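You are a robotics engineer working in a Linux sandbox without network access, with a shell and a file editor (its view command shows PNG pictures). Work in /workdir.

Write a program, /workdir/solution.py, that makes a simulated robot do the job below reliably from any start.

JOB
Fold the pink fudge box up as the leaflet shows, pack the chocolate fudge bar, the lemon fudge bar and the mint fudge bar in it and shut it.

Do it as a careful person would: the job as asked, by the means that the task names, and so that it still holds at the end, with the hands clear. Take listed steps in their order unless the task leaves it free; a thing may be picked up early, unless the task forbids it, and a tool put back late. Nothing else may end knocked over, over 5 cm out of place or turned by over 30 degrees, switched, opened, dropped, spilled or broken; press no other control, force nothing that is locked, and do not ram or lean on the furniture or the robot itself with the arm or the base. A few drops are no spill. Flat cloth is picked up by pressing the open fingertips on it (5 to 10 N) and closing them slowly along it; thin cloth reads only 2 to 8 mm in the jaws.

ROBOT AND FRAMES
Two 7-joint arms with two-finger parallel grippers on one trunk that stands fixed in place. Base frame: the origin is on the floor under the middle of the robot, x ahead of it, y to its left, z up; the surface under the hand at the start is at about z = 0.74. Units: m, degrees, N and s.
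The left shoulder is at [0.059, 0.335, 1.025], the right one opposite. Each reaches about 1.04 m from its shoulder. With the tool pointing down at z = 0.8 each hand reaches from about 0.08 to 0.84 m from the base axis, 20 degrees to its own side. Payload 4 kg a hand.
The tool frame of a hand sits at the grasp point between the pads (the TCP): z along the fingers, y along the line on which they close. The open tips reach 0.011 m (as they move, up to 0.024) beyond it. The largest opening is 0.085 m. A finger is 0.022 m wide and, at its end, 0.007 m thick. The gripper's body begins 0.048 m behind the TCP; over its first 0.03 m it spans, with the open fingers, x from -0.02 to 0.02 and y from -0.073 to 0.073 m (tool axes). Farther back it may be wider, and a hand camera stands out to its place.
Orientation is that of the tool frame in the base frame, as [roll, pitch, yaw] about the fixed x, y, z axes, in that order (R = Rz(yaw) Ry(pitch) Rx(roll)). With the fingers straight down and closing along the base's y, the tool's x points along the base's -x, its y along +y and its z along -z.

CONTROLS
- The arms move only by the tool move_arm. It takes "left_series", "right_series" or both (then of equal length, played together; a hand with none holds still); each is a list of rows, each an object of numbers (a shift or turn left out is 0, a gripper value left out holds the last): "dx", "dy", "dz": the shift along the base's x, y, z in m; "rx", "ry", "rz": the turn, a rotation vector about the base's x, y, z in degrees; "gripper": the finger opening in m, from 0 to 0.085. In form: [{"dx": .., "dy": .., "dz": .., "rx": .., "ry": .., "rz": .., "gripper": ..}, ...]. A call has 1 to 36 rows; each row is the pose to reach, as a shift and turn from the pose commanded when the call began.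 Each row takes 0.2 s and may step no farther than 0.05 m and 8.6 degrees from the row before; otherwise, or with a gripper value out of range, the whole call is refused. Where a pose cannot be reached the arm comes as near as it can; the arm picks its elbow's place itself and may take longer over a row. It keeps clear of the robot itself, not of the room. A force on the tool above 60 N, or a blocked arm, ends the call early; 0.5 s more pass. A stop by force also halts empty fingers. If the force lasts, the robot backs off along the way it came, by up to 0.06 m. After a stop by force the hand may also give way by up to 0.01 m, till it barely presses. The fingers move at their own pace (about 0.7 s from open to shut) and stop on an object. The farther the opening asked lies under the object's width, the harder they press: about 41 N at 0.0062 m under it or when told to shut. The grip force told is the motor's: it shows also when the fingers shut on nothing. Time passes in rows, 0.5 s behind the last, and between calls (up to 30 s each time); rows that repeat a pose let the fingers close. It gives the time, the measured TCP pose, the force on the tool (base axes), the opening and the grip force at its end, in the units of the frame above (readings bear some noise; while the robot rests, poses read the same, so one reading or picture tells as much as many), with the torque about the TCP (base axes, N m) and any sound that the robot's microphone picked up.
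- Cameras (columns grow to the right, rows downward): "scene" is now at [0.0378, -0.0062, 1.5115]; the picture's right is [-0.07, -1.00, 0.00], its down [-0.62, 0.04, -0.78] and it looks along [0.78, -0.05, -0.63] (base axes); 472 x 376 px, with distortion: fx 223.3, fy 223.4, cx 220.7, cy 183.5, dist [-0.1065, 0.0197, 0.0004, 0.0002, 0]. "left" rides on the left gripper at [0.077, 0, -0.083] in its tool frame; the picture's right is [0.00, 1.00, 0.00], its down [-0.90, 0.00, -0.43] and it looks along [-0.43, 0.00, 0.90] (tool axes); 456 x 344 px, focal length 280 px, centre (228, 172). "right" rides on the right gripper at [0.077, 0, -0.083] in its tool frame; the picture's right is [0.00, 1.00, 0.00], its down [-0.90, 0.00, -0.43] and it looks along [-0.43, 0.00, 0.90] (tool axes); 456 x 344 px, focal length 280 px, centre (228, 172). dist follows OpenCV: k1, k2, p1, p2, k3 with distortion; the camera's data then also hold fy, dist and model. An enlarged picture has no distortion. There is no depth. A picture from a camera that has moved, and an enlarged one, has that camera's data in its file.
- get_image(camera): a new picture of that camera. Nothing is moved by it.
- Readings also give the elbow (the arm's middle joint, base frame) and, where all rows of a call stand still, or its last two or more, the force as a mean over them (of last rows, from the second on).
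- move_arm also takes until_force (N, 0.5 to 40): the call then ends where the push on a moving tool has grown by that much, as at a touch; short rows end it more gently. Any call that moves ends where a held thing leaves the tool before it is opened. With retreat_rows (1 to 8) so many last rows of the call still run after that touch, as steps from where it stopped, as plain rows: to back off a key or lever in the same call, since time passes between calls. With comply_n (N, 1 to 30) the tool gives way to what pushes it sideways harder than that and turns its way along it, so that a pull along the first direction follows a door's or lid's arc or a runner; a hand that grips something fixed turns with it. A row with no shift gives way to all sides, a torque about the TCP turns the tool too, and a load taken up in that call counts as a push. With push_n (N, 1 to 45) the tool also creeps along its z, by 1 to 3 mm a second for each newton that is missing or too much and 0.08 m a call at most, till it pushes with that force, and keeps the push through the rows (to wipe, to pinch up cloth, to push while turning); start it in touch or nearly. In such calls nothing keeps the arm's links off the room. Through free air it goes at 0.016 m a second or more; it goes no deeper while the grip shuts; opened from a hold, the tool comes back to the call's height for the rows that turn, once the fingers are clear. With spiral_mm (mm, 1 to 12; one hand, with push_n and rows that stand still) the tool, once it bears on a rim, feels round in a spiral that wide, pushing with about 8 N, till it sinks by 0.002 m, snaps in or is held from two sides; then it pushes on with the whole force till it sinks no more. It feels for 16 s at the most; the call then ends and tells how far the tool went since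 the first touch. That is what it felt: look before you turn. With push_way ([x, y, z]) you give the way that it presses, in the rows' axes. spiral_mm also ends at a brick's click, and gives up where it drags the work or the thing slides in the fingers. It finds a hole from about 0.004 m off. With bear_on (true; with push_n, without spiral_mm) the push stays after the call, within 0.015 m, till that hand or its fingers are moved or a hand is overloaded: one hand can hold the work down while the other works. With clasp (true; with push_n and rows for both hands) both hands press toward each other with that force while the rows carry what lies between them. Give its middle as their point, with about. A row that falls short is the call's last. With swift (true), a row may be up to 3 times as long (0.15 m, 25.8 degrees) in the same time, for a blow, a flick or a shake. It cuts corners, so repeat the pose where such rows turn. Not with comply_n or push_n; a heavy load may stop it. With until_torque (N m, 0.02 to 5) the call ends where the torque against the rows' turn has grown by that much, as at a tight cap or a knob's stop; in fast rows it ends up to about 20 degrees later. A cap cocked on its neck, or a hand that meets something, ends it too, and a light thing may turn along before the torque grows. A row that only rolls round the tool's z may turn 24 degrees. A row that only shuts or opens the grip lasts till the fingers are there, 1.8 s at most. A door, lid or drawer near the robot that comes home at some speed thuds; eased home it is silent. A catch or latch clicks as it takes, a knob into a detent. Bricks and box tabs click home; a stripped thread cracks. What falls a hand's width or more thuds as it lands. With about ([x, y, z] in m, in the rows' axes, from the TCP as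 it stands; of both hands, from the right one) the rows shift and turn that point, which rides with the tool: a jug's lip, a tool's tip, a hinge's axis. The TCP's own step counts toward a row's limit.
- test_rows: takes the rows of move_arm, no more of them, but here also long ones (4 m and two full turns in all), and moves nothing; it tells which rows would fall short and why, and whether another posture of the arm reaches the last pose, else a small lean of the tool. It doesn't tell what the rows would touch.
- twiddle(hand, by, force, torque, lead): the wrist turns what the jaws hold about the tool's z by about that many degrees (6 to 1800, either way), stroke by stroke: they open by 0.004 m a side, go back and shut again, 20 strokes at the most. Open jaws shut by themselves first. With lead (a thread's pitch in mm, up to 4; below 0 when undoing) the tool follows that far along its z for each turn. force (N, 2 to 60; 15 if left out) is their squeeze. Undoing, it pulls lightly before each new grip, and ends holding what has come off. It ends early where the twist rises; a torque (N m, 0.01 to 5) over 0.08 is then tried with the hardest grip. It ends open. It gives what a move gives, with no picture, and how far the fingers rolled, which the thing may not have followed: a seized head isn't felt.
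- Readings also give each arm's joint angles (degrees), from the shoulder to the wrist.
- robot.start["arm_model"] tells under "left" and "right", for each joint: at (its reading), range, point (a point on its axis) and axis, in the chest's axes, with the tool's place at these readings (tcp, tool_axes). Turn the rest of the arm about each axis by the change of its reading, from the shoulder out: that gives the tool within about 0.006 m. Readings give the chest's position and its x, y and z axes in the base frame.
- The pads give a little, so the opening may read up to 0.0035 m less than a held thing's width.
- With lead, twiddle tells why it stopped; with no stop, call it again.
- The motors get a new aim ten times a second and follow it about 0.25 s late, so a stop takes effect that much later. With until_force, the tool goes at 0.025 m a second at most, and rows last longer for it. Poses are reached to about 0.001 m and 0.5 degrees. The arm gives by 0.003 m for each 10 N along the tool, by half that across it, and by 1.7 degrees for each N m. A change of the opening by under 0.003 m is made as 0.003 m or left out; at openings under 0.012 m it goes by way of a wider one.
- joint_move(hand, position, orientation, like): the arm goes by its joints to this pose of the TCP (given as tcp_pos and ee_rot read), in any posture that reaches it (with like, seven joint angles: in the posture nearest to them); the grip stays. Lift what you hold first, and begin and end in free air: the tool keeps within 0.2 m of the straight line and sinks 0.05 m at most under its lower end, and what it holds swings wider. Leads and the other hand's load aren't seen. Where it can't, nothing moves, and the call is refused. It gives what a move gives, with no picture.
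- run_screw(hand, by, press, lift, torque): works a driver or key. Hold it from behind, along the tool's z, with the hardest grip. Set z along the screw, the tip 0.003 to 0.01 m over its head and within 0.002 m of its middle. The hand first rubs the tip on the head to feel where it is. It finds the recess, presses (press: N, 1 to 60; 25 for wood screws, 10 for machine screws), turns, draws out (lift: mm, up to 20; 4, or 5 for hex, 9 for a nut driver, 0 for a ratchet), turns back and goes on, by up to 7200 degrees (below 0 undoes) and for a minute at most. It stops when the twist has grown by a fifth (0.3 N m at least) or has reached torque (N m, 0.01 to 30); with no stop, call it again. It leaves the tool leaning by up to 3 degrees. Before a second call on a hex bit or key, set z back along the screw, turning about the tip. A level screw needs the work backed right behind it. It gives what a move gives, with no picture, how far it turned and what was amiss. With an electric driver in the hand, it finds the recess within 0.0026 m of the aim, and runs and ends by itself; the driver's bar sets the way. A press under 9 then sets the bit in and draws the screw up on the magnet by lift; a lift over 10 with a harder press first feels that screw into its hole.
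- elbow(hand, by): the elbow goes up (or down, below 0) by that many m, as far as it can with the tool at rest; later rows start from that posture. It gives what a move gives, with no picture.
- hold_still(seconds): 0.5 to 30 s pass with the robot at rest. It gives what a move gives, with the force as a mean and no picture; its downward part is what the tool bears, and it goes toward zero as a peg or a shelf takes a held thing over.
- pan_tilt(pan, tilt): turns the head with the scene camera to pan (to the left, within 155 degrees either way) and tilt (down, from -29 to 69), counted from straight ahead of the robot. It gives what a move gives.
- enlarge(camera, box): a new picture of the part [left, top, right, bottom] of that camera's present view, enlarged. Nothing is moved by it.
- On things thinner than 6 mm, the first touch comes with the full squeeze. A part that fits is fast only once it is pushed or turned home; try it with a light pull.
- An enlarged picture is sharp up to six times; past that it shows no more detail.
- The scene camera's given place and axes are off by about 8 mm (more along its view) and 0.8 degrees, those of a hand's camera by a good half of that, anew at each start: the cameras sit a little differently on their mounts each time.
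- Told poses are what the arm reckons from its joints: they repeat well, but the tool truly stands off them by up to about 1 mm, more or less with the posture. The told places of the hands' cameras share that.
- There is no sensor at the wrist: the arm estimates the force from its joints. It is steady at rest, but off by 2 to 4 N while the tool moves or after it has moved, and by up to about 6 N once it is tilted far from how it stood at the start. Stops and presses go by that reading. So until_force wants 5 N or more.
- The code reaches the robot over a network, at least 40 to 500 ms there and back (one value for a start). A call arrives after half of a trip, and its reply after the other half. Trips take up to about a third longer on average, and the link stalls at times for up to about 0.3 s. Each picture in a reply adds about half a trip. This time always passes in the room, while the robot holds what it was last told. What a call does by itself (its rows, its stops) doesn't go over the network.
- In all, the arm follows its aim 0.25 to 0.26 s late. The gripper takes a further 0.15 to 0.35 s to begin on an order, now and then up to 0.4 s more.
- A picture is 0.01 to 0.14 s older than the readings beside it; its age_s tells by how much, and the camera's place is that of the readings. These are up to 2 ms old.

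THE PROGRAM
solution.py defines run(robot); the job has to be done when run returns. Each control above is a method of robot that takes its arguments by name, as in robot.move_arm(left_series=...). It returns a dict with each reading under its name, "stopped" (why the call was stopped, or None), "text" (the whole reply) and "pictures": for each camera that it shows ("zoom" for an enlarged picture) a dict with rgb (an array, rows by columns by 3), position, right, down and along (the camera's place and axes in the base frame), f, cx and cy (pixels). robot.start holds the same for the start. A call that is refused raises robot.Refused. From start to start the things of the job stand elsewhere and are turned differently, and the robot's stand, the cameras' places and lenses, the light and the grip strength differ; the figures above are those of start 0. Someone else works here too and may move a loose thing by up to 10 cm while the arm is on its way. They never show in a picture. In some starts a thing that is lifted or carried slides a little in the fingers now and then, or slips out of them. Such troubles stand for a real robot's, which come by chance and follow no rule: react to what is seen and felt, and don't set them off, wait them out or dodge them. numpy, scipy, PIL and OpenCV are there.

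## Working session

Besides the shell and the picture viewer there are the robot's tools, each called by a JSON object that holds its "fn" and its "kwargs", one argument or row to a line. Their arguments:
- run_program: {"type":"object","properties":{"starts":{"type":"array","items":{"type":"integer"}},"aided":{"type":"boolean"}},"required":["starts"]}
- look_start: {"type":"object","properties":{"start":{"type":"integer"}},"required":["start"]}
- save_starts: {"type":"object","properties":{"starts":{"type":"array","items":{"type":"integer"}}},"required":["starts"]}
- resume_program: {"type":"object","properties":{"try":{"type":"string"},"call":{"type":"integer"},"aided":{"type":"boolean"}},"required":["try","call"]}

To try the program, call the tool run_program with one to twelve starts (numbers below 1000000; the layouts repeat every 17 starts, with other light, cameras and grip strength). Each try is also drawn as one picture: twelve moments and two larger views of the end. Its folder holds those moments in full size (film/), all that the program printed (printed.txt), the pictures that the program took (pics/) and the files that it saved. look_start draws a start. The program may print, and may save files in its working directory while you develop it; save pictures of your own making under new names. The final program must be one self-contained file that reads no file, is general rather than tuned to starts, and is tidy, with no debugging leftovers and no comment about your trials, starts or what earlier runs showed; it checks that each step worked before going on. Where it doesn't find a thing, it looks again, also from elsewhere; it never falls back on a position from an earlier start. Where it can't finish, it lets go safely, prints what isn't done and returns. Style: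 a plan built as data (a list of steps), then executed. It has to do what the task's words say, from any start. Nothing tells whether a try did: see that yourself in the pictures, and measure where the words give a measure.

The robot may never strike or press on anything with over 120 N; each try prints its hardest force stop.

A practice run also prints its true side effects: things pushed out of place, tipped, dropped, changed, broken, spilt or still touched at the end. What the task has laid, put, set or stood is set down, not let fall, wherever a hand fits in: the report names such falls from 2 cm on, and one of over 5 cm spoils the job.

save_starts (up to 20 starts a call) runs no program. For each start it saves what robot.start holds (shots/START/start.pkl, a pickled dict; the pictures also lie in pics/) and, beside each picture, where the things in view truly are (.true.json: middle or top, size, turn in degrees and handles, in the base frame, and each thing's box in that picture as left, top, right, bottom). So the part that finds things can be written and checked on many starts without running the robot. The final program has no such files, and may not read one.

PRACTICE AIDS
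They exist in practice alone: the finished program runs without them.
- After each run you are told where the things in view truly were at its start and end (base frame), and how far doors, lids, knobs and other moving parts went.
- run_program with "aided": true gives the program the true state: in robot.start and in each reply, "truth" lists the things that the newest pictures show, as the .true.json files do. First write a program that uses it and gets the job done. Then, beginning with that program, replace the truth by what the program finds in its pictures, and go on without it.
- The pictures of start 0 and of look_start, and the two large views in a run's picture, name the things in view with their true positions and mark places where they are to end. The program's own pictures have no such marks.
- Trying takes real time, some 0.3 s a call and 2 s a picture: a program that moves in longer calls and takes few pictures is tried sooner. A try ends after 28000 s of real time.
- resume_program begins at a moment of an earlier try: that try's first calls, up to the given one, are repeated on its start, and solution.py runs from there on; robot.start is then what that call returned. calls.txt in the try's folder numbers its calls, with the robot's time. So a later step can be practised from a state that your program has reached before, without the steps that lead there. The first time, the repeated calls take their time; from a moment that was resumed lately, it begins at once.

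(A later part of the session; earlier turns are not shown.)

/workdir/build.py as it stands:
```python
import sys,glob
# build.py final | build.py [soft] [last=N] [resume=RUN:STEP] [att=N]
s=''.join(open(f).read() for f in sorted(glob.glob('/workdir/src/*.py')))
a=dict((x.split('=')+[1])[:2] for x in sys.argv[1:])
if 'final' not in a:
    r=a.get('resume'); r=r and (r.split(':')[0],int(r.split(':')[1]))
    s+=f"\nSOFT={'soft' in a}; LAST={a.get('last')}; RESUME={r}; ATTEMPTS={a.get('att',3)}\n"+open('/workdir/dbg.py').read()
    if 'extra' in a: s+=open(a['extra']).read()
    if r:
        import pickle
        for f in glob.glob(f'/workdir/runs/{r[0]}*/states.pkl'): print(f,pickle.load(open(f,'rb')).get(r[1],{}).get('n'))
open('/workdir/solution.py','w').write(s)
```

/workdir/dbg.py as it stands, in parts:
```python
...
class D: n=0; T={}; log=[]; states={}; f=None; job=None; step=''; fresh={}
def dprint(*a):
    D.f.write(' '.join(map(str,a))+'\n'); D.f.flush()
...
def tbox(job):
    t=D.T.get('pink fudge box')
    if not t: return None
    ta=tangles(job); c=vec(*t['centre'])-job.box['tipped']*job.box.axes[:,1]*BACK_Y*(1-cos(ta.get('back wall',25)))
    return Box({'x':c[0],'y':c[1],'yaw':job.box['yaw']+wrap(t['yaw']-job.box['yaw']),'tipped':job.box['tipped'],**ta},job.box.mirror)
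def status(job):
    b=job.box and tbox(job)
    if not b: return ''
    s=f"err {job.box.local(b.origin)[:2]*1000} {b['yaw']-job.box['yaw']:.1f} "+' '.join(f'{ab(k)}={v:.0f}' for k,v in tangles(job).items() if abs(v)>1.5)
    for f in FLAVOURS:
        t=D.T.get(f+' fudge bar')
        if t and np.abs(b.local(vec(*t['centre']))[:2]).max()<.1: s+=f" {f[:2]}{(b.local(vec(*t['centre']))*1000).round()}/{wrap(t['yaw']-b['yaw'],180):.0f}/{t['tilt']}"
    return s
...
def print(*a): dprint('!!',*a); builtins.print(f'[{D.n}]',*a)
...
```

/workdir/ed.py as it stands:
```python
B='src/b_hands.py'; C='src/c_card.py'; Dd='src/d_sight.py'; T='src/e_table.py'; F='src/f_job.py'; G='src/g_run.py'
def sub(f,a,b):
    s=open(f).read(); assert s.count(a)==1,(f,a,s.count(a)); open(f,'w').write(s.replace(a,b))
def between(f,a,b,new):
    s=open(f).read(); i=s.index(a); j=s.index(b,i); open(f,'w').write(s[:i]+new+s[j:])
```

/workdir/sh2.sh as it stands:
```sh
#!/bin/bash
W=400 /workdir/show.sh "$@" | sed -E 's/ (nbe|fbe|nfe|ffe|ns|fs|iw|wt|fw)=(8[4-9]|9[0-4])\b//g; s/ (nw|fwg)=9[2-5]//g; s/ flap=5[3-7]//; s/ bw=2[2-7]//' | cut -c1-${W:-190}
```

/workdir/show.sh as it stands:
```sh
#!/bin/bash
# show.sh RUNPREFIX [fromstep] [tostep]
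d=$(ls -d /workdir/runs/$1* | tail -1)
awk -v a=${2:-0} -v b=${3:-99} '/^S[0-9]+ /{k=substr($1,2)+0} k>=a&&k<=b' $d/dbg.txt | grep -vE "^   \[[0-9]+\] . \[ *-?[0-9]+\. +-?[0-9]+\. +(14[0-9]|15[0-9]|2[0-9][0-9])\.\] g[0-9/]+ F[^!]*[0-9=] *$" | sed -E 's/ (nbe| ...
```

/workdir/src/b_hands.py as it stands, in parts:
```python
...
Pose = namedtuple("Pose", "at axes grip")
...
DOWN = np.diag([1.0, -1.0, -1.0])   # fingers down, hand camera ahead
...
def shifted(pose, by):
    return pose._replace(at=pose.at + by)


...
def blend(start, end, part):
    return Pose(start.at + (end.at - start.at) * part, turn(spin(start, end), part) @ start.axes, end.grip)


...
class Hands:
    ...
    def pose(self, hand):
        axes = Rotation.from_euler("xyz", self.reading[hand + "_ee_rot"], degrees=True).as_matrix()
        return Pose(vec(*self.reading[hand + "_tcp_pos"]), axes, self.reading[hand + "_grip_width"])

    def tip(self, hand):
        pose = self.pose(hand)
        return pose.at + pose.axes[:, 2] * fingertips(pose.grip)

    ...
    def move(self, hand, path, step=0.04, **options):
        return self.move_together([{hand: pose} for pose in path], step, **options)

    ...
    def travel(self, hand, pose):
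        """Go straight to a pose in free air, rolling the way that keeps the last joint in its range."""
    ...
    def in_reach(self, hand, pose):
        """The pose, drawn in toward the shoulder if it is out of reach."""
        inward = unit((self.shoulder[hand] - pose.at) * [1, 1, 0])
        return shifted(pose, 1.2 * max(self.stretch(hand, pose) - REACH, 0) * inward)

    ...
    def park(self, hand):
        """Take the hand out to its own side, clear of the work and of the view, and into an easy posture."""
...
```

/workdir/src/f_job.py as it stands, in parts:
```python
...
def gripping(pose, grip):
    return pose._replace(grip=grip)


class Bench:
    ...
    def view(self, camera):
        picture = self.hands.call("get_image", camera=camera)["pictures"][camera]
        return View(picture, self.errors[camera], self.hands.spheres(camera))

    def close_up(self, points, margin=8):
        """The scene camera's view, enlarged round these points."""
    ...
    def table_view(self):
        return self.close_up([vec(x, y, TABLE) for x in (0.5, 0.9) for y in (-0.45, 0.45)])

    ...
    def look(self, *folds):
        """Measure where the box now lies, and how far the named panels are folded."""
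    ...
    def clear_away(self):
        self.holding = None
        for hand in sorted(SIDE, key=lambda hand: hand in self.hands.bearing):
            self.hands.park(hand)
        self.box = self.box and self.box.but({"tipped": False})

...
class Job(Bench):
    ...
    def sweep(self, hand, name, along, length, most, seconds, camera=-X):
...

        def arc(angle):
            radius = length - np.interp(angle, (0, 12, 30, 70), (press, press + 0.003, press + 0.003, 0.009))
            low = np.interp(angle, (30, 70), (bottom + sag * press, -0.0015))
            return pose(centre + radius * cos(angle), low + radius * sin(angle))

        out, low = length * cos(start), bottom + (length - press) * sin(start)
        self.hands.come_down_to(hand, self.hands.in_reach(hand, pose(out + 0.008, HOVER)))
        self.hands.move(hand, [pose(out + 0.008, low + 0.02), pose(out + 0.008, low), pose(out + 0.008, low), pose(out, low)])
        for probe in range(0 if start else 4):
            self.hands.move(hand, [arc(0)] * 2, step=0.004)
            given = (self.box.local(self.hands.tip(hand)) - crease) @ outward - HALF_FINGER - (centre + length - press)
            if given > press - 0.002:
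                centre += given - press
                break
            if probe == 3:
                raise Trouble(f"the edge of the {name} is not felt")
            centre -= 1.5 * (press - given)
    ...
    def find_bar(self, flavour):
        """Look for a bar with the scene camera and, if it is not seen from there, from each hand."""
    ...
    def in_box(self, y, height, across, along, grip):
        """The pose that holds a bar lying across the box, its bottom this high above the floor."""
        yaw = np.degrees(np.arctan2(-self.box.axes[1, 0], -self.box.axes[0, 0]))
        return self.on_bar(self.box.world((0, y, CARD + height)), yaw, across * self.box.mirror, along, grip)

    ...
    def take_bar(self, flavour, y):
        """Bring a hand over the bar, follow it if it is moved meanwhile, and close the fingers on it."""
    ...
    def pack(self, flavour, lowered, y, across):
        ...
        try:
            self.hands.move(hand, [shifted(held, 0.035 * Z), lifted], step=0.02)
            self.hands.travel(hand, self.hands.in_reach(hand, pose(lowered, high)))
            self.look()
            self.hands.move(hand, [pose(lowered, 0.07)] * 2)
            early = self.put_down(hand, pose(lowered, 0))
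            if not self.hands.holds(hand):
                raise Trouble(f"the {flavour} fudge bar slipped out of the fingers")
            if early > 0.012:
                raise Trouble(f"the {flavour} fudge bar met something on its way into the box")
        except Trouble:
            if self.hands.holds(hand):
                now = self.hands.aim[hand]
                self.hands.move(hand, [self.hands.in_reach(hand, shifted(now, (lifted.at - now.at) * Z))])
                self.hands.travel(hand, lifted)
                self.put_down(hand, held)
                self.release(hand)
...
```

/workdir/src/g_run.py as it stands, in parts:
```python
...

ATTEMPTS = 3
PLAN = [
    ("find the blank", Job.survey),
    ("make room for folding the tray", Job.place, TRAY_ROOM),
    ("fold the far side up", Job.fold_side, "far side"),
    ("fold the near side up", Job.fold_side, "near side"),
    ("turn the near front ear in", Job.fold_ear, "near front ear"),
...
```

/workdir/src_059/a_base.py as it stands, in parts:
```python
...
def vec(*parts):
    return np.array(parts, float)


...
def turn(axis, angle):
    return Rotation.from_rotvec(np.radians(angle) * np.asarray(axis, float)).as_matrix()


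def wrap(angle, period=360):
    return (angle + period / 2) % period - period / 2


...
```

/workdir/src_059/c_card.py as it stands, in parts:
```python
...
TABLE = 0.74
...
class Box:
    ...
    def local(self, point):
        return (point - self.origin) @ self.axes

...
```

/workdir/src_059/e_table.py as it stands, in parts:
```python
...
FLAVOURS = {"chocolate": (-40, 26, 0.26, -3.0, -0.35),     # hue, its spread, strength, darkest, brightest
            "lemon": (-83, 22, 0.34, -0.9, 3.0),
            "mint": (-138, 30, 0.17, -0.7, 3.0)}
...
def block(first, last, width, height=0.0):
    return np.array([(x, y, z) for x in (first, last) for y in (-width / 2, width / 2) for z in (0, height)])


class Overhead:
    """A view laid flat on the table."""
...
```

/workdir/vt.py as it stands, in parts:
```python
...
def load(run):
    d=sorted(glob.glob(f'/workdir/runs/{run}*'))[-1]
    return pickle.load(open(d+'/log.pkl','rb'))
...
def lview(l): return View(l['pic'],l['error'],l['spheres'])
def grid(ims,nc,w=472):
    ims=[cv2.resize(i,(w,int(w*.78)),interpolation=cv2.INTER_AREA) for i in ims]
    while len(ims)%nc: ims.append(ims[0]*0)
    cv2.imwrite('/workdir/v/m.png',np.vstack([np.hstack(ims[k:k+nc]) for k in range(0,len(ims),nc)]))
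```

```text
truly, parts that move: pink fudge box inner wall turns from 90 (shut) to 0 (open) degrees: -0 at the start, -0.3 to 99.3 on the way, 86 at the end; pink fudge box wall top turns from 90 (shut) to 0 (open) degrees: -0 at the start, -0 to 97.4 on the way, 93.2 at the end; pink fudge box front wall turns from 90 (shut) to 0 (open) degrees: -0 at the start, -0 to 90.5 on the way, 89.5 at the end; pink fudge box right front ear turns from 90 (shut) to 0 (open) degrees: -0 at the start, -28 to 149.6 on the way, 89.6 at the end; pink fudge box left front ear turns from 90 (shut) to 0 (open) degrees: -0 at the start, -18.7 to 146.7 on the way, 89.6 at the end; pink fudge box right side turns from 90 (shut) to 0 (open) degrees: -0 at the start, -0 to 146.9 on the way, 89.8 at the end; pink fudge box left side turns from 90 (shut) to 0 (open) degrees: -0 at the start, -0 to 142.9 on the way, 89.6 at the end; pink fudge box right lid wing turns from 90 (shut) to 0 (open) degrees: 0 at the start, 0 to 158.8 on the way, 92.7 at the end
[288] Could not pack the lemon fudge bar: the lemon fudge bar met something on its way into the box.
[358] finished
[358] t=817 err [0.6 2. ] -0.0 nw=93 nbe=90 lid=93 flap=86 bw=88 ns=90 fbe=89 fwg=93 fs=90 nfe=90 fw=90 wt=93 iw=86 ffe=90 ch[  2. -55.  16.]/-1/0 le[-3. -8. 16.]/-1/0 mi[ 2. 43. 16.]/0/0

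start 33: the program ran to its end; ended at 770 s after 343 calls; force stops 0; side effects: none; picture: runs/063_start33/film.png
truly, at the start (base frame, m): pink fudge box middle [0.571, -0.003, 0.741], turned 173.0 degrees; chocolate fudge bar middle [0.808, 0.163, 0.753], turned -80.0 degrees; pink fudge box inside top [0.571, -0.005, 0.743], turned 173.0 degrees; lemon fudge bar middle [0.806, 0.007, 0.753], turned -93.0 degrees; mint fudge bar middle [0.805, -0.129, 0.753], turned -101.0 degrees; pink fudge box lid middle [0.543, -0.22, 0.741], turned to 0.0 degrees (shut 90.0, open 0.0); pink fudge box right lid wing middle [0.446, -0.211, 0.741], turned to 0.0 degrees (shut 90.0, open 0.0); pink fudge box lid flap middle [0.529, -0.322, 0.741], turned to 0.0 degrees (shut 90.0, open 0.0); pink fudge box right front ear middle [0.479, 0.123, 0.741], turned to -0.0 degrees (shut 90.0, open 0.0); pink fudge box back wall middle [0.557, -0.114, 0.741], turned to -0.0 degrees (shut 90.0, open 0.0); cake pillar middle [0.53, -0.395, 0.767], turned -90.0 degrees; pink fudge box right back ear middle [0.451, -0.1, 0.741], turned to 0.0 degrees (shut 90.0, open 0.0); pink fudge box inner wall middle [0.593, 0.165, 0.741], turned to -0.0 degrees (shut 90.0, open 0.0); pink fudge box wall top middle [0.589, 0.137, 0.741], turned to -0.0 degrees (shut 90.0, open 0.0); pink fudge box left lid wing middle [0.638, -0.236, 0.741], turned to 0.0 degrees (shut 90.0, open 0.0); pink fudge box front wall middle [0.586, 0.109, 0.741], turned to -0.0 degrees (shut 90.0, open 0.0)
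truly, at the end (base frame, m): pink fudge box middle [0.552, 0.076, 0.741], turned 179.0 degrees; chocolate fudge bar middle [0.551, 0.128, 0.756], turned -2.0 degrees; pink fudge box inside top [0.552, 0.074, 0.743], turned 179.0 degrees; lemon fudge bar middle [0.556, 0.08, 0.756], turned 178.0 degrees; mint fudge bar middle [0.556, 0.029, 0.756], turned 180.0 degrees; small cake tier middle [0.54, -0.535, 0.764], turned -90.0 degrees; cake pillar middle [0.53, -0.457, 0.767], turned -90.0 degrees; cake pillar middle [0.598, -0.457, 0.767], turned -90.0 degrees; cake pillar middle [0.53, -0.395, 0.767], turned -90.0 degrees; cake pillar middle [0.598, -0.395, 0.767], turned -90.0 degrees; letter r tile middle [0.678, 0.55, 0.753], turned -86.0 degrees; letter o tile middle [0.678, 0.493, 0.753], turned -81.0 degrees; medium cake tier middle [0.73, -0.47, 0.782], turned -70.0 degrees; letter p tile middle [0.743, 0.55, 0.753], turned -97.0 degrees; letter t tile middle [0.743, 0.493, 0.753], turned -81.0 degrees; embosser rail middle [0.698, 0.755, 0.761], turned -90.0 degrees
truly, parts that move: pink fudge box lid turns from 90 (shut) to 0 (open) degrees: 0 at the start, -1.1 to 93.2 on the way, 93.2 at the end; pink fudge box right lid wing turns from 90 (shut) to 0 (open) degrees: 0 at the start, 0 to 158.4 on the way, 91.9 at the end; pink fudge box lid flap turns from 90 (shut) to 0 (open) degrees: 0 at the start, 0 to 108.1 on the way, 86.5 at the end; pink fudge box right front ear turns from 90 (shut) to 0 (open) degrees: -0 at the start, -27.9 to 149 on the way, 89.6 at the end; pink fudge box back wall turns from 90 (shut) to 0 (open) degrees: -0 at the start, -2.1 to 90.2 on the way, 87.6 at the end; pink fudge box right back ear turns from 90 (shut)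 to 0 (open) degrees: 0 at the start, -27.9 to 148.1 on the way, 89.5 at the end; pink fudge box inner wall turns from 90 (shut) to 0 (open) degrees: -0 at the start, -0.4 to 108 on the way, 85.5 at the end; pink fudge box wall top turns from 90 (shut) to 0 (open) degrees: -0 at the start, -0.3 to 97.6 on the way, 93.7 at the end
[343] finished
[343] t=770 err [ 2.  -1.8] -0.1 lid=93 nw=92 flap=86 bw=88 nbe=90 fwg=93 fbe=89 ns=90 fs=90 fw=90 nfe=90 wt=94 iw=86 ffe=90 ch[  2. -52.  16.]/-1/0 le[-4. -4. 16.]/-1/0 mi[-5. 47. 16.]/1/0
```

```bash
cd /workdir; cp -r src src_063; python3 build.py final; cp solution.py final_063.py; W=150 ./sh2.sh 063_start24 13 13; grep " P " runs/063_start24/dbg.txt; W=150 ./sh2.sh 063_start32 16 16 | head -22
```

```text
S13 [221] t=541 fold the near wing in
 [223] l [138 250 80] g20/0 F[-1 0 -0] err [0.4 1.3] 0.0 
 [224] l [138 249 1] g20/0 F[-0 -0 1] err [0.4 1.3] 0.0 stopped in row 5 (left hand): the force on the tool passed its limit at 60 N (the readings are
!! Could not fold the near wing in: stopped in row 5 (left hand): the force on the tool passed its limit at 60 N (the readings are from after the stop
 [227] r [-1 211 38] g0/25 F[2 -1 3] err [0.5 -5.6] 0.0 
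 [228] r [-1 211 88] g0/24 F[-1 -2 2] err [0.5 -8.6] 0.0 
 [232] r [-0 210 100] g0/24 F[0 -1 2] err [0.5 0.3] 0.0 
 L[233] sup 209 0.95 err [0.8 0.5] 0.1
 [234] r [-0 209 9] g0/20 F[2 -1 4] err [0.6 9.5] 0.1 
 [235] r [-2 211 8] g0/20 F[10 -14 32] err [0.6 9.5] 0.1 
 L[236] sup 193 0.89 back wall 26/25 err [0.4 1.3] 0.0
 [238] l [138 250 80] g20/0 F[-1 0 1] err [0.4 1.3] 0.0 
 [239] l [138 250 1] g20/0 F[1 -0 1] err [0.4 1.3] 0.0 stopped in row 5 (left hand): the force on the tool passed its limit at 60 N (the readings are 
!! Could not fold the near wing in: stopped in row 5 (left hand): the force on the tool passed its limit at 60 N (the readings are from after the stop
 [242] r [-2 212 37] g0/24 F[0 -2 3] err [0.5 -5.6] 0.0 
 [243] r [-3 212 88] g0/24 F[1 -1 3] err [0.5 -8.7] 0.0 
 [247] r [-1 210 101] g0/24 F[0 -3 2] err [0.5 0.3] 0.0 
 L[248] sup 210 0.96 err [0.8 0.5] 0.1
 [249] r [-0 211 9] g0/20 F[1 -0 5] err [0.7 9.5] 0.1 
 [250] r [0 211 8] g0/20 F[9 -14 32] err [0.7 9.5] 0.1 
 L[251] sup 196 0.89 back wall 25/25 err [0.4 1.3] 0.0
 [253] l [139 250 80] g20/0 F[0 0 1] err [0.4 1.3] 0.0 
 [254] l [138 250 0] g20/1 F[14 -1 20] err [0.4 1.3] 0.0 
 [255] l [131 250 1] g20/0 F[18 -0 17] err [0.4 1.3] 0.0 
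 [256] l [58 250 12] g20/0 F[1 2 5] err [-2.6 3.3] -1.0 nw=160 
 [257] l [58 250 12] g20/1 F[1 2 5] err [-2.6 3.3] -1.0 nw=160 
 [258] l [134 250 80] g20/0 F[-0 -0 -0] err [-2.6 3.3] -1.0 
 L[261] sup 247 0.90 near wing 95/94 err [1.5 1.1] -0.5
  P [0.537, 0.164, 20.693] -> [0.493, 0.174, 0] edge 0.40000000000000013
  P [0.504, 0.176, -1.079] -> [0.493, 0.176, 0] edge 0.40000000000000013
S16 [268] t=621 pack the lemon fudge bar
 L[269] sup 402 0.98 err [0.4 1.9] -0.1 bw=28 ch[2 -36 16]/0/0
 B[270] lemon (array([760.4, 46.3]), 1.0) err [1 1] -1
 B[271] lemon (array([758.1, 46.5]), 1.0) err [-1 1] -0
 G ('left', -90.03384069481365, 3, 15)
 [273] l [-253 83 100] g58/0 F[0 0 -0] err [0.4 1.9] -0.1 bw=28 ch[2 -36 16]/0/0 
 [274] l [-255 95 52] g58/0 F[0 2 -1] err [0.4 1.9] -0.1 bw=28 ch[2 -36 16]/0/0 
 B[275] lemon (array([758.9, 46.6]), 1.0) err [-0 2] -1
 [276] l [-257 106 13] g58/0 F[0 0 -2] err [0.4 1.9] -0.1 bw=28 ch[2 -36 16]/0/0 
 [277] l [-257 107 10] g33/18 F[0 1 -1] err [0.4 1.9] -0.1 bw=28 ch[2 -36 16]/0/0 
 [278] l [-251 104 92] g32/15 F[-0 -0 -3] err [0.4 1.9] -0.1 bw=28 ch[2 -36 16]/0/0 
 [279] l [-1 22 96] g32/15 F[-0 0 -2] err [0.4 1.9] -0.1 bw=28 ch[2 -36 16]/0/0 le[-2 20 84]/0/5 
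 L[280] sup 349 0.97 err [0.7 1.8] 0.0 bw=28 ch[2 -36 16]/0/0 le[-2 20 84]/0/6
 [281] l [-1 22 83] g32/14 F[-1 0 -1] err [0.7 1.8] 0.0 bw=28 ch[2 -36 16]/0/0 le[-2 21 72]/0/5 
 [282] l [-0 22 26] g32/15 F[-0 0 -0] err [0.7 1.8] 0.0 bw=28 ch[2 -36 16]/0/0 le[-2 21 16]/0/0 stopped in row 2 (left hand): the force on the tool ch
 [283] l [-1 22 93] g32/15 F[1 1 -2] err [0.7 1.8] 0.0 bw=28 ch[2 -36 16]/0/0 le[-2 21 82]/0/0 
 [284] l [-251 103 93] g32/15 F[0 2 -2] err [0.7 1.8] 0.0 bw=28 ch[2 -36 16]/0/0 
 [285] l [-256 106 24] g32/15 F[0 -1 -3] err [0.7 1.8] 0.0 bw=28 ch[2 -36 16]/0/0 stopped in row 3 (left hand): the force on the tool changed by as mu
 [286] l [-254 98 54] g39/0 F[-1 1 -2] err [0.7 1.8] 0.0 bw=28 ch[2 -36 16]/0/0 
!! Could not pack the lemon fudge bar: the lemon fudge bar met something on its way into the box.
 L[289] sup 402 0.98 err [0.4 1.9] -0.1 bw=28 ch[2 -36 16]/0/0
 B[290] lemon (array([757.4, 46.3]), 1.0) err [0 2] -1
```

```bash
cd /workdir && W=200 ./sh2.sh 063_start38 17 17 | sed -E 's/ch\[[^]]*\][^ ]* le\[[^]]*\][^ ]*//; s/err \[[^]]*\] -?[0-9.]+ //' | head -50
```

```text
S17 [294] t=649 pack the mint fudge bar
 L[295] sup 411 0.94 
 B[296] mint (array([797.9, -137.2]), 1.0) err [-1 2] -0
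 B[297] mint (array([794.7, -137.2]), 1.0) err [-4 2] -2
 G ('right', 101.31420165504107, -9, 0)
 [299] r [-234 311 103] g58/0 F[-0 1 1]  
 [300] r [-242 309 53] g58/0 F[0 -0 2]  
 B[301] mint (array([797.6, -135.8]), 0.57) err [-1 3] 5
 [302] r [-248 308 14] g58/0 F[-0 1 2]  
 [303] r [-248 308 12] g34/18 F[-1 1 2]  
 [304] r [-195 309 23] g29/0 F[-1 -1 3]  stopped in row 4 (right hand): the held thing left the tool
!! Could not pack the mint fudge bar: what the fingers held slipped out.
 L[307] sup 411 0.94 
 B[308] mint (array([752.5, -138.9]), 1.0) err [0 1] -1
 B[309] mint (array([751 , -138.5]), 1.0) err [-1 2] -2
 G ('right', 101.0484494851001, -3, 0)
 [311] r [-200 311 104] g58/0 F[-1 -0 2]  
 [312] r [-202 311 53] g58/0 F[-0 -0 1]  
 B[313] mint (array([752.8, -137.4]), 0.91) err [1 3] 1
 [314] r [-204 311 13] g58/0 F[-1 1 1]  
 [315] r [-206 310 11] g32/15 F[-1 1 3]  
 [316] r [-201 311 86] g29/0 F[1 1 2]  stopped in row 5 (right hand): the held thing left the tool
!! Could not pack the mint fudge bar: what the fingers held slipped out.
 L[319] sup 412 0.94 
 B[320] mint (array([752.1, -138.4]), 1.0) err [0 1] -1
 B[321] mint (array([751.9, -137.5]), 1.0) err [-0 2] -1
 G ('right', 99.1367332203834, -3, 0)
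 [323] r [-200 310 103] g58/0 F[1 0 1]  
 [324] r [-203 310 53] g58/0 F[-2 -2 2]  
 B[325] mint (array([751.3, -136.2]), 0.96) err [-1 3] 2
 [326] r [-205 309 13] g58/0 F[-0 1 2]  
 [327] r [-205 310 10] g32/15 F[-0 1 3]  
 L[330] sup 357 0.93  mi[0 49 155]/0/2
 [331] r [0 51 84] g32/15 F[-0 -0 -1]  mi[-1 49 87]/0/2 
 [332] r [-0 50 14] g32/14 F[-0 -1 2]  mi[-1 49 17]/0/2 stopped in row 2 (right hand): the force on the tool changed by as much as was asked
 [333] r [-0 47 14] g32/14 F[-0 0 1]  mi[-1 45 17]/0/3 
 [334] r [0 44 45] g39/0 F[0 1 1]  mi[-1 45 16]/0/0 
 L[337] sup 412 0.94  mi[-1 45 16]/0/0
 B[338] mint (array([564.1, 132.1]), 0.99) err [13 4] 3
 B[339] mint (array([557.9, 132.1]), 1.0) err [7 4] 1
```

```bash
cd /workdir && cat > t13.py <<'E'
from vt import *
for d in [d for p in sys.argv[1:] for d in sorted(glob.glob(f'runs/{p}_*'))]:
    L=pickle.load(open(d+'/log.pkl','rb')); out=[]
    for a,b in zip(L,L[1:]):
        for n in ['pink fudge box']+[f+' fudge bar' for f in FLAVOURS]:
            if n in a['T'] and n in b['T']:
                m=(vec(*b['T'][n]['centre'])-a['T'][n]['centre'])*1000
                if np.linalg.norm(m[:2])>16 and not(n[:4]!='pink' and n in b['step'] and np.linalg.norm(m)>150): out.append(f"{b['n']} {b['step'][-12:]} {n[:4]} {m[:2].round()} {wrap(b['T'][n]['yaw']-a['T'][n]['yaw']):.0f}")
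    print(d[5:],'; '.join(out))
E
python3 t13.py 059 061 063 | sed -E 's/\. +/ /g; s/\.\]/]/g; s/\[ +/[/g' | cut -c1-260
```

```text
059_start18 279 on fudge bar choc [1 18] -1; 279 on fudge bar lemo [1 23] 0; 295 nt fudge bar mint [-1 89] 0
059_start21 24 ing the tray pink [-51 -50] 12; 256 te fudge bar choc [-75 -1] 3
059_start22 24 ing the tray pink [-39 -2] -14; 182 ding the lid pink [-4 64] -1; 288 on fudge bar choc [0 19] -1; 288 on fudge bar lemo [0 24] 0
059_start23 24 ing the tray pink [-31 1] -2; 63 near side up pink [17 0] -1
059_start25 24 ing the tray pink [-82 0] 2; 33 ing the tray pink [-21 0] 2; 190 ding the lid pink [-6 -18] 0; 289 on fudge bar choc [0 19] -1; 289 on fudge bar lemo [0 24] 0
059_start26 
059_start27 24 ing the tray pink [-34 -9] -17; 33 ing the tray pink [-17 -1] -4; 72 near side up pink [16 1] -2
059_start28 24 ing the tray pink [-37 26] 12; 33 ing the tray pink [-19 3] 4; 189 ding the lid pink [-3 68] 0; 288 on fudge bar choc [0 20] -1; 288 on fudge bar lemo [0 23] 0
061_start26 25 ing the tray pink [-31 0] 8; 286 on fudge bar choc [0 20] -1; 286 on fudge bar lemo [-1 24] 0
061_start27 24 ing the tray pink [-36 -9] -17; 139 ront wall up pink [-10 17] -1; 200 ding the lid pink [-3 -39] 2; 291 on fudge bar lemo [6 74] 5; 312 on fudge bar choc [0 -19] 2; 312 on fudge bar lemo [1 -24] 0
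063_start19 24 ing the tray pink [-27 71] 19; 65 near side up pink [16 -1] -2; 282 on fudge bar lemo [-71 -1] 1; 300 on fudge bar choc [0 19] -1; 300 on fudge bar lemo [-1 23] 0; 309 nt fudge bar mint [3 -86] 0
063_start20 24 ing the tray pink [-75 1] -2; 31 ing the tray pink [-16 0] 0; 283 on fudge bar choc [1 17] -1; 283 on fudge bar lemo [1 24] 0
063_start24 24 ing the tray pink [-24 9] -15; 72 near side up pink [16 1] -2; 315 on fudge bar choc [0 -18] 1; 315 on fudge bar lemo [0 -24] 0
063_start29 24 ing the tray pink [-45 2] 18; 192 ding the lid pink [-5 26] 0; 285 on fudge bar lemo [-51 -1] 2; 302 on fudge bar choc [1 17] -1; 302 on fudge bar lemo [0 24] 0; 320 nt fudge bar mint [-66 1] 1
063_start30 24 ing the tray pink [-29 25] -3; 180 ding the lid pink [-5 -17] -1; 252 te fudge bar choc [-57 -1] -4; 295 on fudge bar lemo [-60 -1] -2; 313 on fudge bar choc [1 17] -2; 313 on fudge bar lemo [0 23] 0; 339 nt fudge bar mint [-55 0] 0
063_start31 24 ing the tray pink [-42 2] 24; 189 ding the lid pink [-7 51] 0; 282 on fudge bar lemo [-69 -1] 1; 299 on fudge bar choc [0 20] -1; 299 on fudge bar lemo [1 24] -1; 317 nt fudge bar mint [-61 1] 1
063_start32 24 ing the tray pink [-75 0] -3; 70 near side up pink [16 0] -2; 307 on fudge bar choc [0 19] -1; 307 on fudge bar lemo [0 25] 0
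063_start33 24 ing the tray pink [-21 71] 6; 63 near side up pink [16 -1] -3; 275 on fudge bar lemo [-63 -1] 0; 292 on fudge bar choc [0 21] -1; 292 on fudge bar lemo [0 24] -1
063_start38 25 ing the tray pink [-53 -59] 13; 275 on fudge bar lemo [-68 0] 2; 292 on fudge bar choc [0 19] -1; 292 on fudge bar lemo [1 25] 0; 307 nt fudge bar mint [-47 -1] 0
063_start40 24 ing the tray pink [-32 1] -2; 277 on fudge bar choc [1 -20] 1; 277 on fudge bar lemo [1 -25] 0
```

```bash
cd /workdir && python3 - <<'E'
from ed import *
sub(F,'''        self.hands.move(hand, [pose(out + 0.008, low + 0.02), pose(out + 0.008, low), pose(out + 0.008, low), pose(out, low)])
''','''        self.hands.move(hand, [pose(out + 0.008, low + 0.015)] * 2, step=0.025)
        self.hands.move(hand, [pose(out + 0.008, low)] * 2, step=0.003)
        if self.hands.tip(hand)[2] - TABLE > low + 0.003:       # there is a table under it after all
            bottom = -0.001
        self.hands.move(hand, [pose(out, max(low, bottom))])
''')
sub(F,"if early > 0.012:","if early > 0.019:")
sub(G,"ATTEMPTS = 3","ATTEMPTS = 5")
sub('build.py',"a.get('att',3)","a.get('att',5)")
E
cat > x3.py <<'E'

def drops(self,fr):
    for flavour,f,y in zip(FLAVOURS,fr,(-0.026,0.022,0.05)):
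        self.clear_away(); self.look()
        bar,hand,lie=self.take_bar(flavour,y); held=self.hands.aim[hand]
        lifted=self.hands.in_reach(hand,shifted(held,0.09*Z)); self.hands.move(hand,[lifted],step=.02)
        goal=self.hands.in_reach(hand,self.in_box(y,0.09,0,lie[2],held.grip))
        part=(f-self.box.local(lifted.at)[0])/(self.box.local(goal.at)-self.box.local(lifted.at))[0]
        p=blend(lifted,goal,part); self.hands.travel(hand,p); self.hands.move(hand,[gripping(p,.05)]*3); self.hands.park(hand)
        self.table_view(); t=D.T[flavour+' fudge bar']; b=tbox(self); c=vec(*t['centre'])
        dprint('DROP',flavour,f,(b.local(c)*1000).round(),wrap(t['yaw']-b['yaw'],180),t['tilt'],status(self))
        self.close_up(c*[1,1,0]+TABLE*Z+block(-.09,.09,.18))
        h='left' if c[1]>0 else 'right'
        for lean in (0,-25):
            ax=turn(Y,lean)@DOWN; cam=c+vec(-.03,0,.26)
            self.hands.travel(h,Pose(cam-ax@vec(.077,0,-.083),ax,0)); self.view(h)
        self.hands.park(h)
PLAN[15:]=[('drops',drops,FR)]
E
sed -i '1i FR=(-0.09,-0.065,-0.11)' x3.py; python3 build.py resume=063:15 extra=x3.py att=1 | grep -E "33|20"
```

```text
/workdir/runs/063_start33/states.pkl 233
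/workdir/runs/063_start40/states.pkl 233
/workdir/runs/063_start20/states.pkl 239
```

{"fn": "resume_program", "kwargs": {
  "try": "runs/063_start33",
  "call": 233,
  "aided": true
}}

```text
start 33: the program ran to its end; ended at 662 s after 68 calls; force stops 0; side effects: fudge chocolate was dropped, not set down; fudge lemon was dropped, not set down; fudge mint was dropped, not set down; chocolate fudge bar was let fall 9 cm into its place; lemon fudge bar was let fall 6 cm into its place; mint fudge bar was let fall 9 cm into its place; picture: runs/064_start33/film.png
truly, at the start (base frame, m): pink fudge box middle [0.571, -0.003, 0.741], turned 173.0 degrees; chocolate fudge bar middle [0.808, 0.163, 0.753], turned -80.0 degrees; pink fudge box inside top [0.571, -0.005, 0.743], turned 173.0 degrees; lemon fudge bar middle [0.806, 0.007, 0.753], turned -93.0 degrees; mint fudge bar middle [0.805, -0.129, 0.753], turned -101.0 degrees; pink fudge box lid middle [0.543, -0.22, 0.741], turned to 0.0 degrees (shut 90.0, open 0.0); pink fudge box right lid wing middle [0.446, -0.211, 0.741], turned to 0.0 degrees (shut 90.0, open 0.0); pink fudge box lid flap middle [0.529, -0.322, 0.741], turned to 0.0 degrees (shut 90.0, open 0.0); pink fudge box right front ear middle [0.479, 0.123, 0.741], turned to -0.0 degrees (shut 90.0, open 0.0); pink fudge box back wall middle [0.557, -0.114, 0.741], turned to -0.0 degrees (shut 90.0, open 0.0); cake pillar middle [0.53, -0.395, 0.767], turned -90.0 degrees; pink fudge box right back ear middle [0.451, -0.1, 0.741], turned to 0.0 degrees (shut 90.0, open 0.0); pink fudge box inner wall middle [0.593, 0.165, 0.741], turned to -0.0 degrees (shut 90.0, open 0.0); pink fudge box wall top middle [0.589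, 0.137, 0.741], turned to -0.0 degrees (shut 90.0, open 0.0); pink fudge box left lid wing middle [0.638, -0.236, 0.741], turned to 0.0 degrees (shut 90.0, open 0.0); pink fudge box front wall middle [0.586, 0.109, 0.741], turned to -0.0 degrees (shut 90.0, open 0.0)
truly, at the end (base frame, m): pink fudge box middle [0.551, 0.076, 0.741], turned 178.0 degrees; chocolate fudge bar middle [0.685, 0.173, 0.753], turned -88.0 degrees; pink fudge box inside top [0.551, 0.074, 0.743], turned 178.0 degrees; lemon fudge bar middle [0.581, 0.068, 0.78], turned -22.0 degrees; mint fudge bar middle [0.721, -0.102, 0.753], turned -131.0 degrees; small cake tier middle [0.54, -0.535, 0.764], turned -90.0 degrees; cake pillar middle [0.53, -0.457, 0.767], turned -90.0 degrees; cake pillar middle [0.598, -0.457, 0.767], turned -90.0 degrees; cake pillar middle [0.53, -0.395, 0.767], turned -90.0 degrees; cake pillar middle [0.598, -0.395, 0.767], turned -90.0 degrees; letter r tile middle [0.678, 0.55, 0.753], turned -86.0 degrees; letter o tile middle [0.678, 0.493, 0.753], turned -81.0 degrees; medium cake tier middle [0.73, -0.47, 0.782], turned -70.0 degrees; letter p tile middle [0.743, 0.55, 0.753], turned -97.0 degrees; letter t tile middle [0.743, 0.493, 0.753], turned -81.0 degrees; embosser rail middle [0.698, 0.755, 0.761], turned -90.0 degrees
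truly, parts that move: pink fudge box lid turns from 90 (shut) to 0 (open) degrees: 0 at the start, -2.6 to 5.5 on the way, -2.6 at the end; pink fudge box right lid wing turns from 90 (shut) to 0 (open) degrees: 0 at the start, 0 to 158.4 on the way, 92.7 at the end; pink fudge box lid flap turns from 90 (shut) to 0 (open) degrees: 0 at the start, 0 to 104.4 on the way, 55.6 at the end; pink fudge box right front ear turns from 90 (shut) to 0 (open) degrees: -0 at the start, -27.9 to 149 on the way, 89.6 at the end; pink fudge box back wall turns from 90 (shut) to 0 (open) degrees: -0 at the start, -2.1 to 70.3 on the way, 20.9 at the end; pink fudge box right back ear turns from 90 (shut) to 0 (open) degrees: 0 at the start, -27.9 to 148.1 on the way, 86.2 at the end; pink fudge box inner wall turns from 90 (shut) to 0 (open) degrees: -0 at the start, -0.4 to 108 on the way, 85.5 at the end; pink fudge box wall top turns from 90 (shut) to 0 (open) degrees: -0 at the start, -0.3 to 97.6 on the way, 93.7 at the end
[301] finished
[301] t=662 err [ 3.2 -0.9] -1.7 lid=-3 nw=93 flap=56 bw=21 nbe=86 fwg=94 fbe=85 ns=90 fs=90 fw=90 nfe=90 wt=94 iw=86 ffe=90 le[-30.   7.  40.]/-20/28
```

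```bash
cd /workdir && grep DROP runs/064*/dbg.txt | cut -c1-70; cat > t14.py <<'E'
from vt import *
L=load(sys.argv[1]); ims=[]
for i,l in enumerate(L):
    if abs(l['pic']['position'][2]-1.5)>.15 and abs(L[i-1]['pic']['position'][2]-1.5)<.15:
        for m in L[i-1:i+2]:
            ims.append(m['pic']['rgb'][:,:,::-1].copy()); o=Overhead(lview(m),.002)
            print(m['n'],[(f[:2],q and (round(q.score,2),((q.at-m['T'][f+' fudge bar']['centre'])[:2]*1000).round(),round(wrap(q.yaw-m['T'][f+' fudge bar']['yaw'],180)))) for f in [list(FLAVOURS)[(len(ims)-1)//3%3]] for q in [o.find_bar(f,m['edge'])]])
grid(ims,3,w=400)
E
python3 t14.py 064
```

```text
DROP chocolate -0.09 [-134.  -97.   13.] -88.0 180 err [ 2.3 -1.2] 0.4
DROP lemon -0.065 [-30.   7.  40.] -20.0 28 err [ 1.2 -1.3] 0.4 nw=93 
DROP mint -0.11 [-176.  172.   13.] 51.0 180 err [ 3.2 -0.9] -1.7 lid=
254 [('ch', (0.94, array([ 4., -3.]), 5))]
256 [('ch', None)]
258 [('ch', None)]
275 [('le', (0.86, array([29.,  2.]), 5))]
277 [('le', None)]
279 [('le', (1.0, array([-4.,  4.]), 1))]
296 [('mi', (1.0, array([ 3., -1.]), 3))]
298 [('mi', None)]
300 [('mi', (0.91, array([ 1., -0.]), -1))]
```

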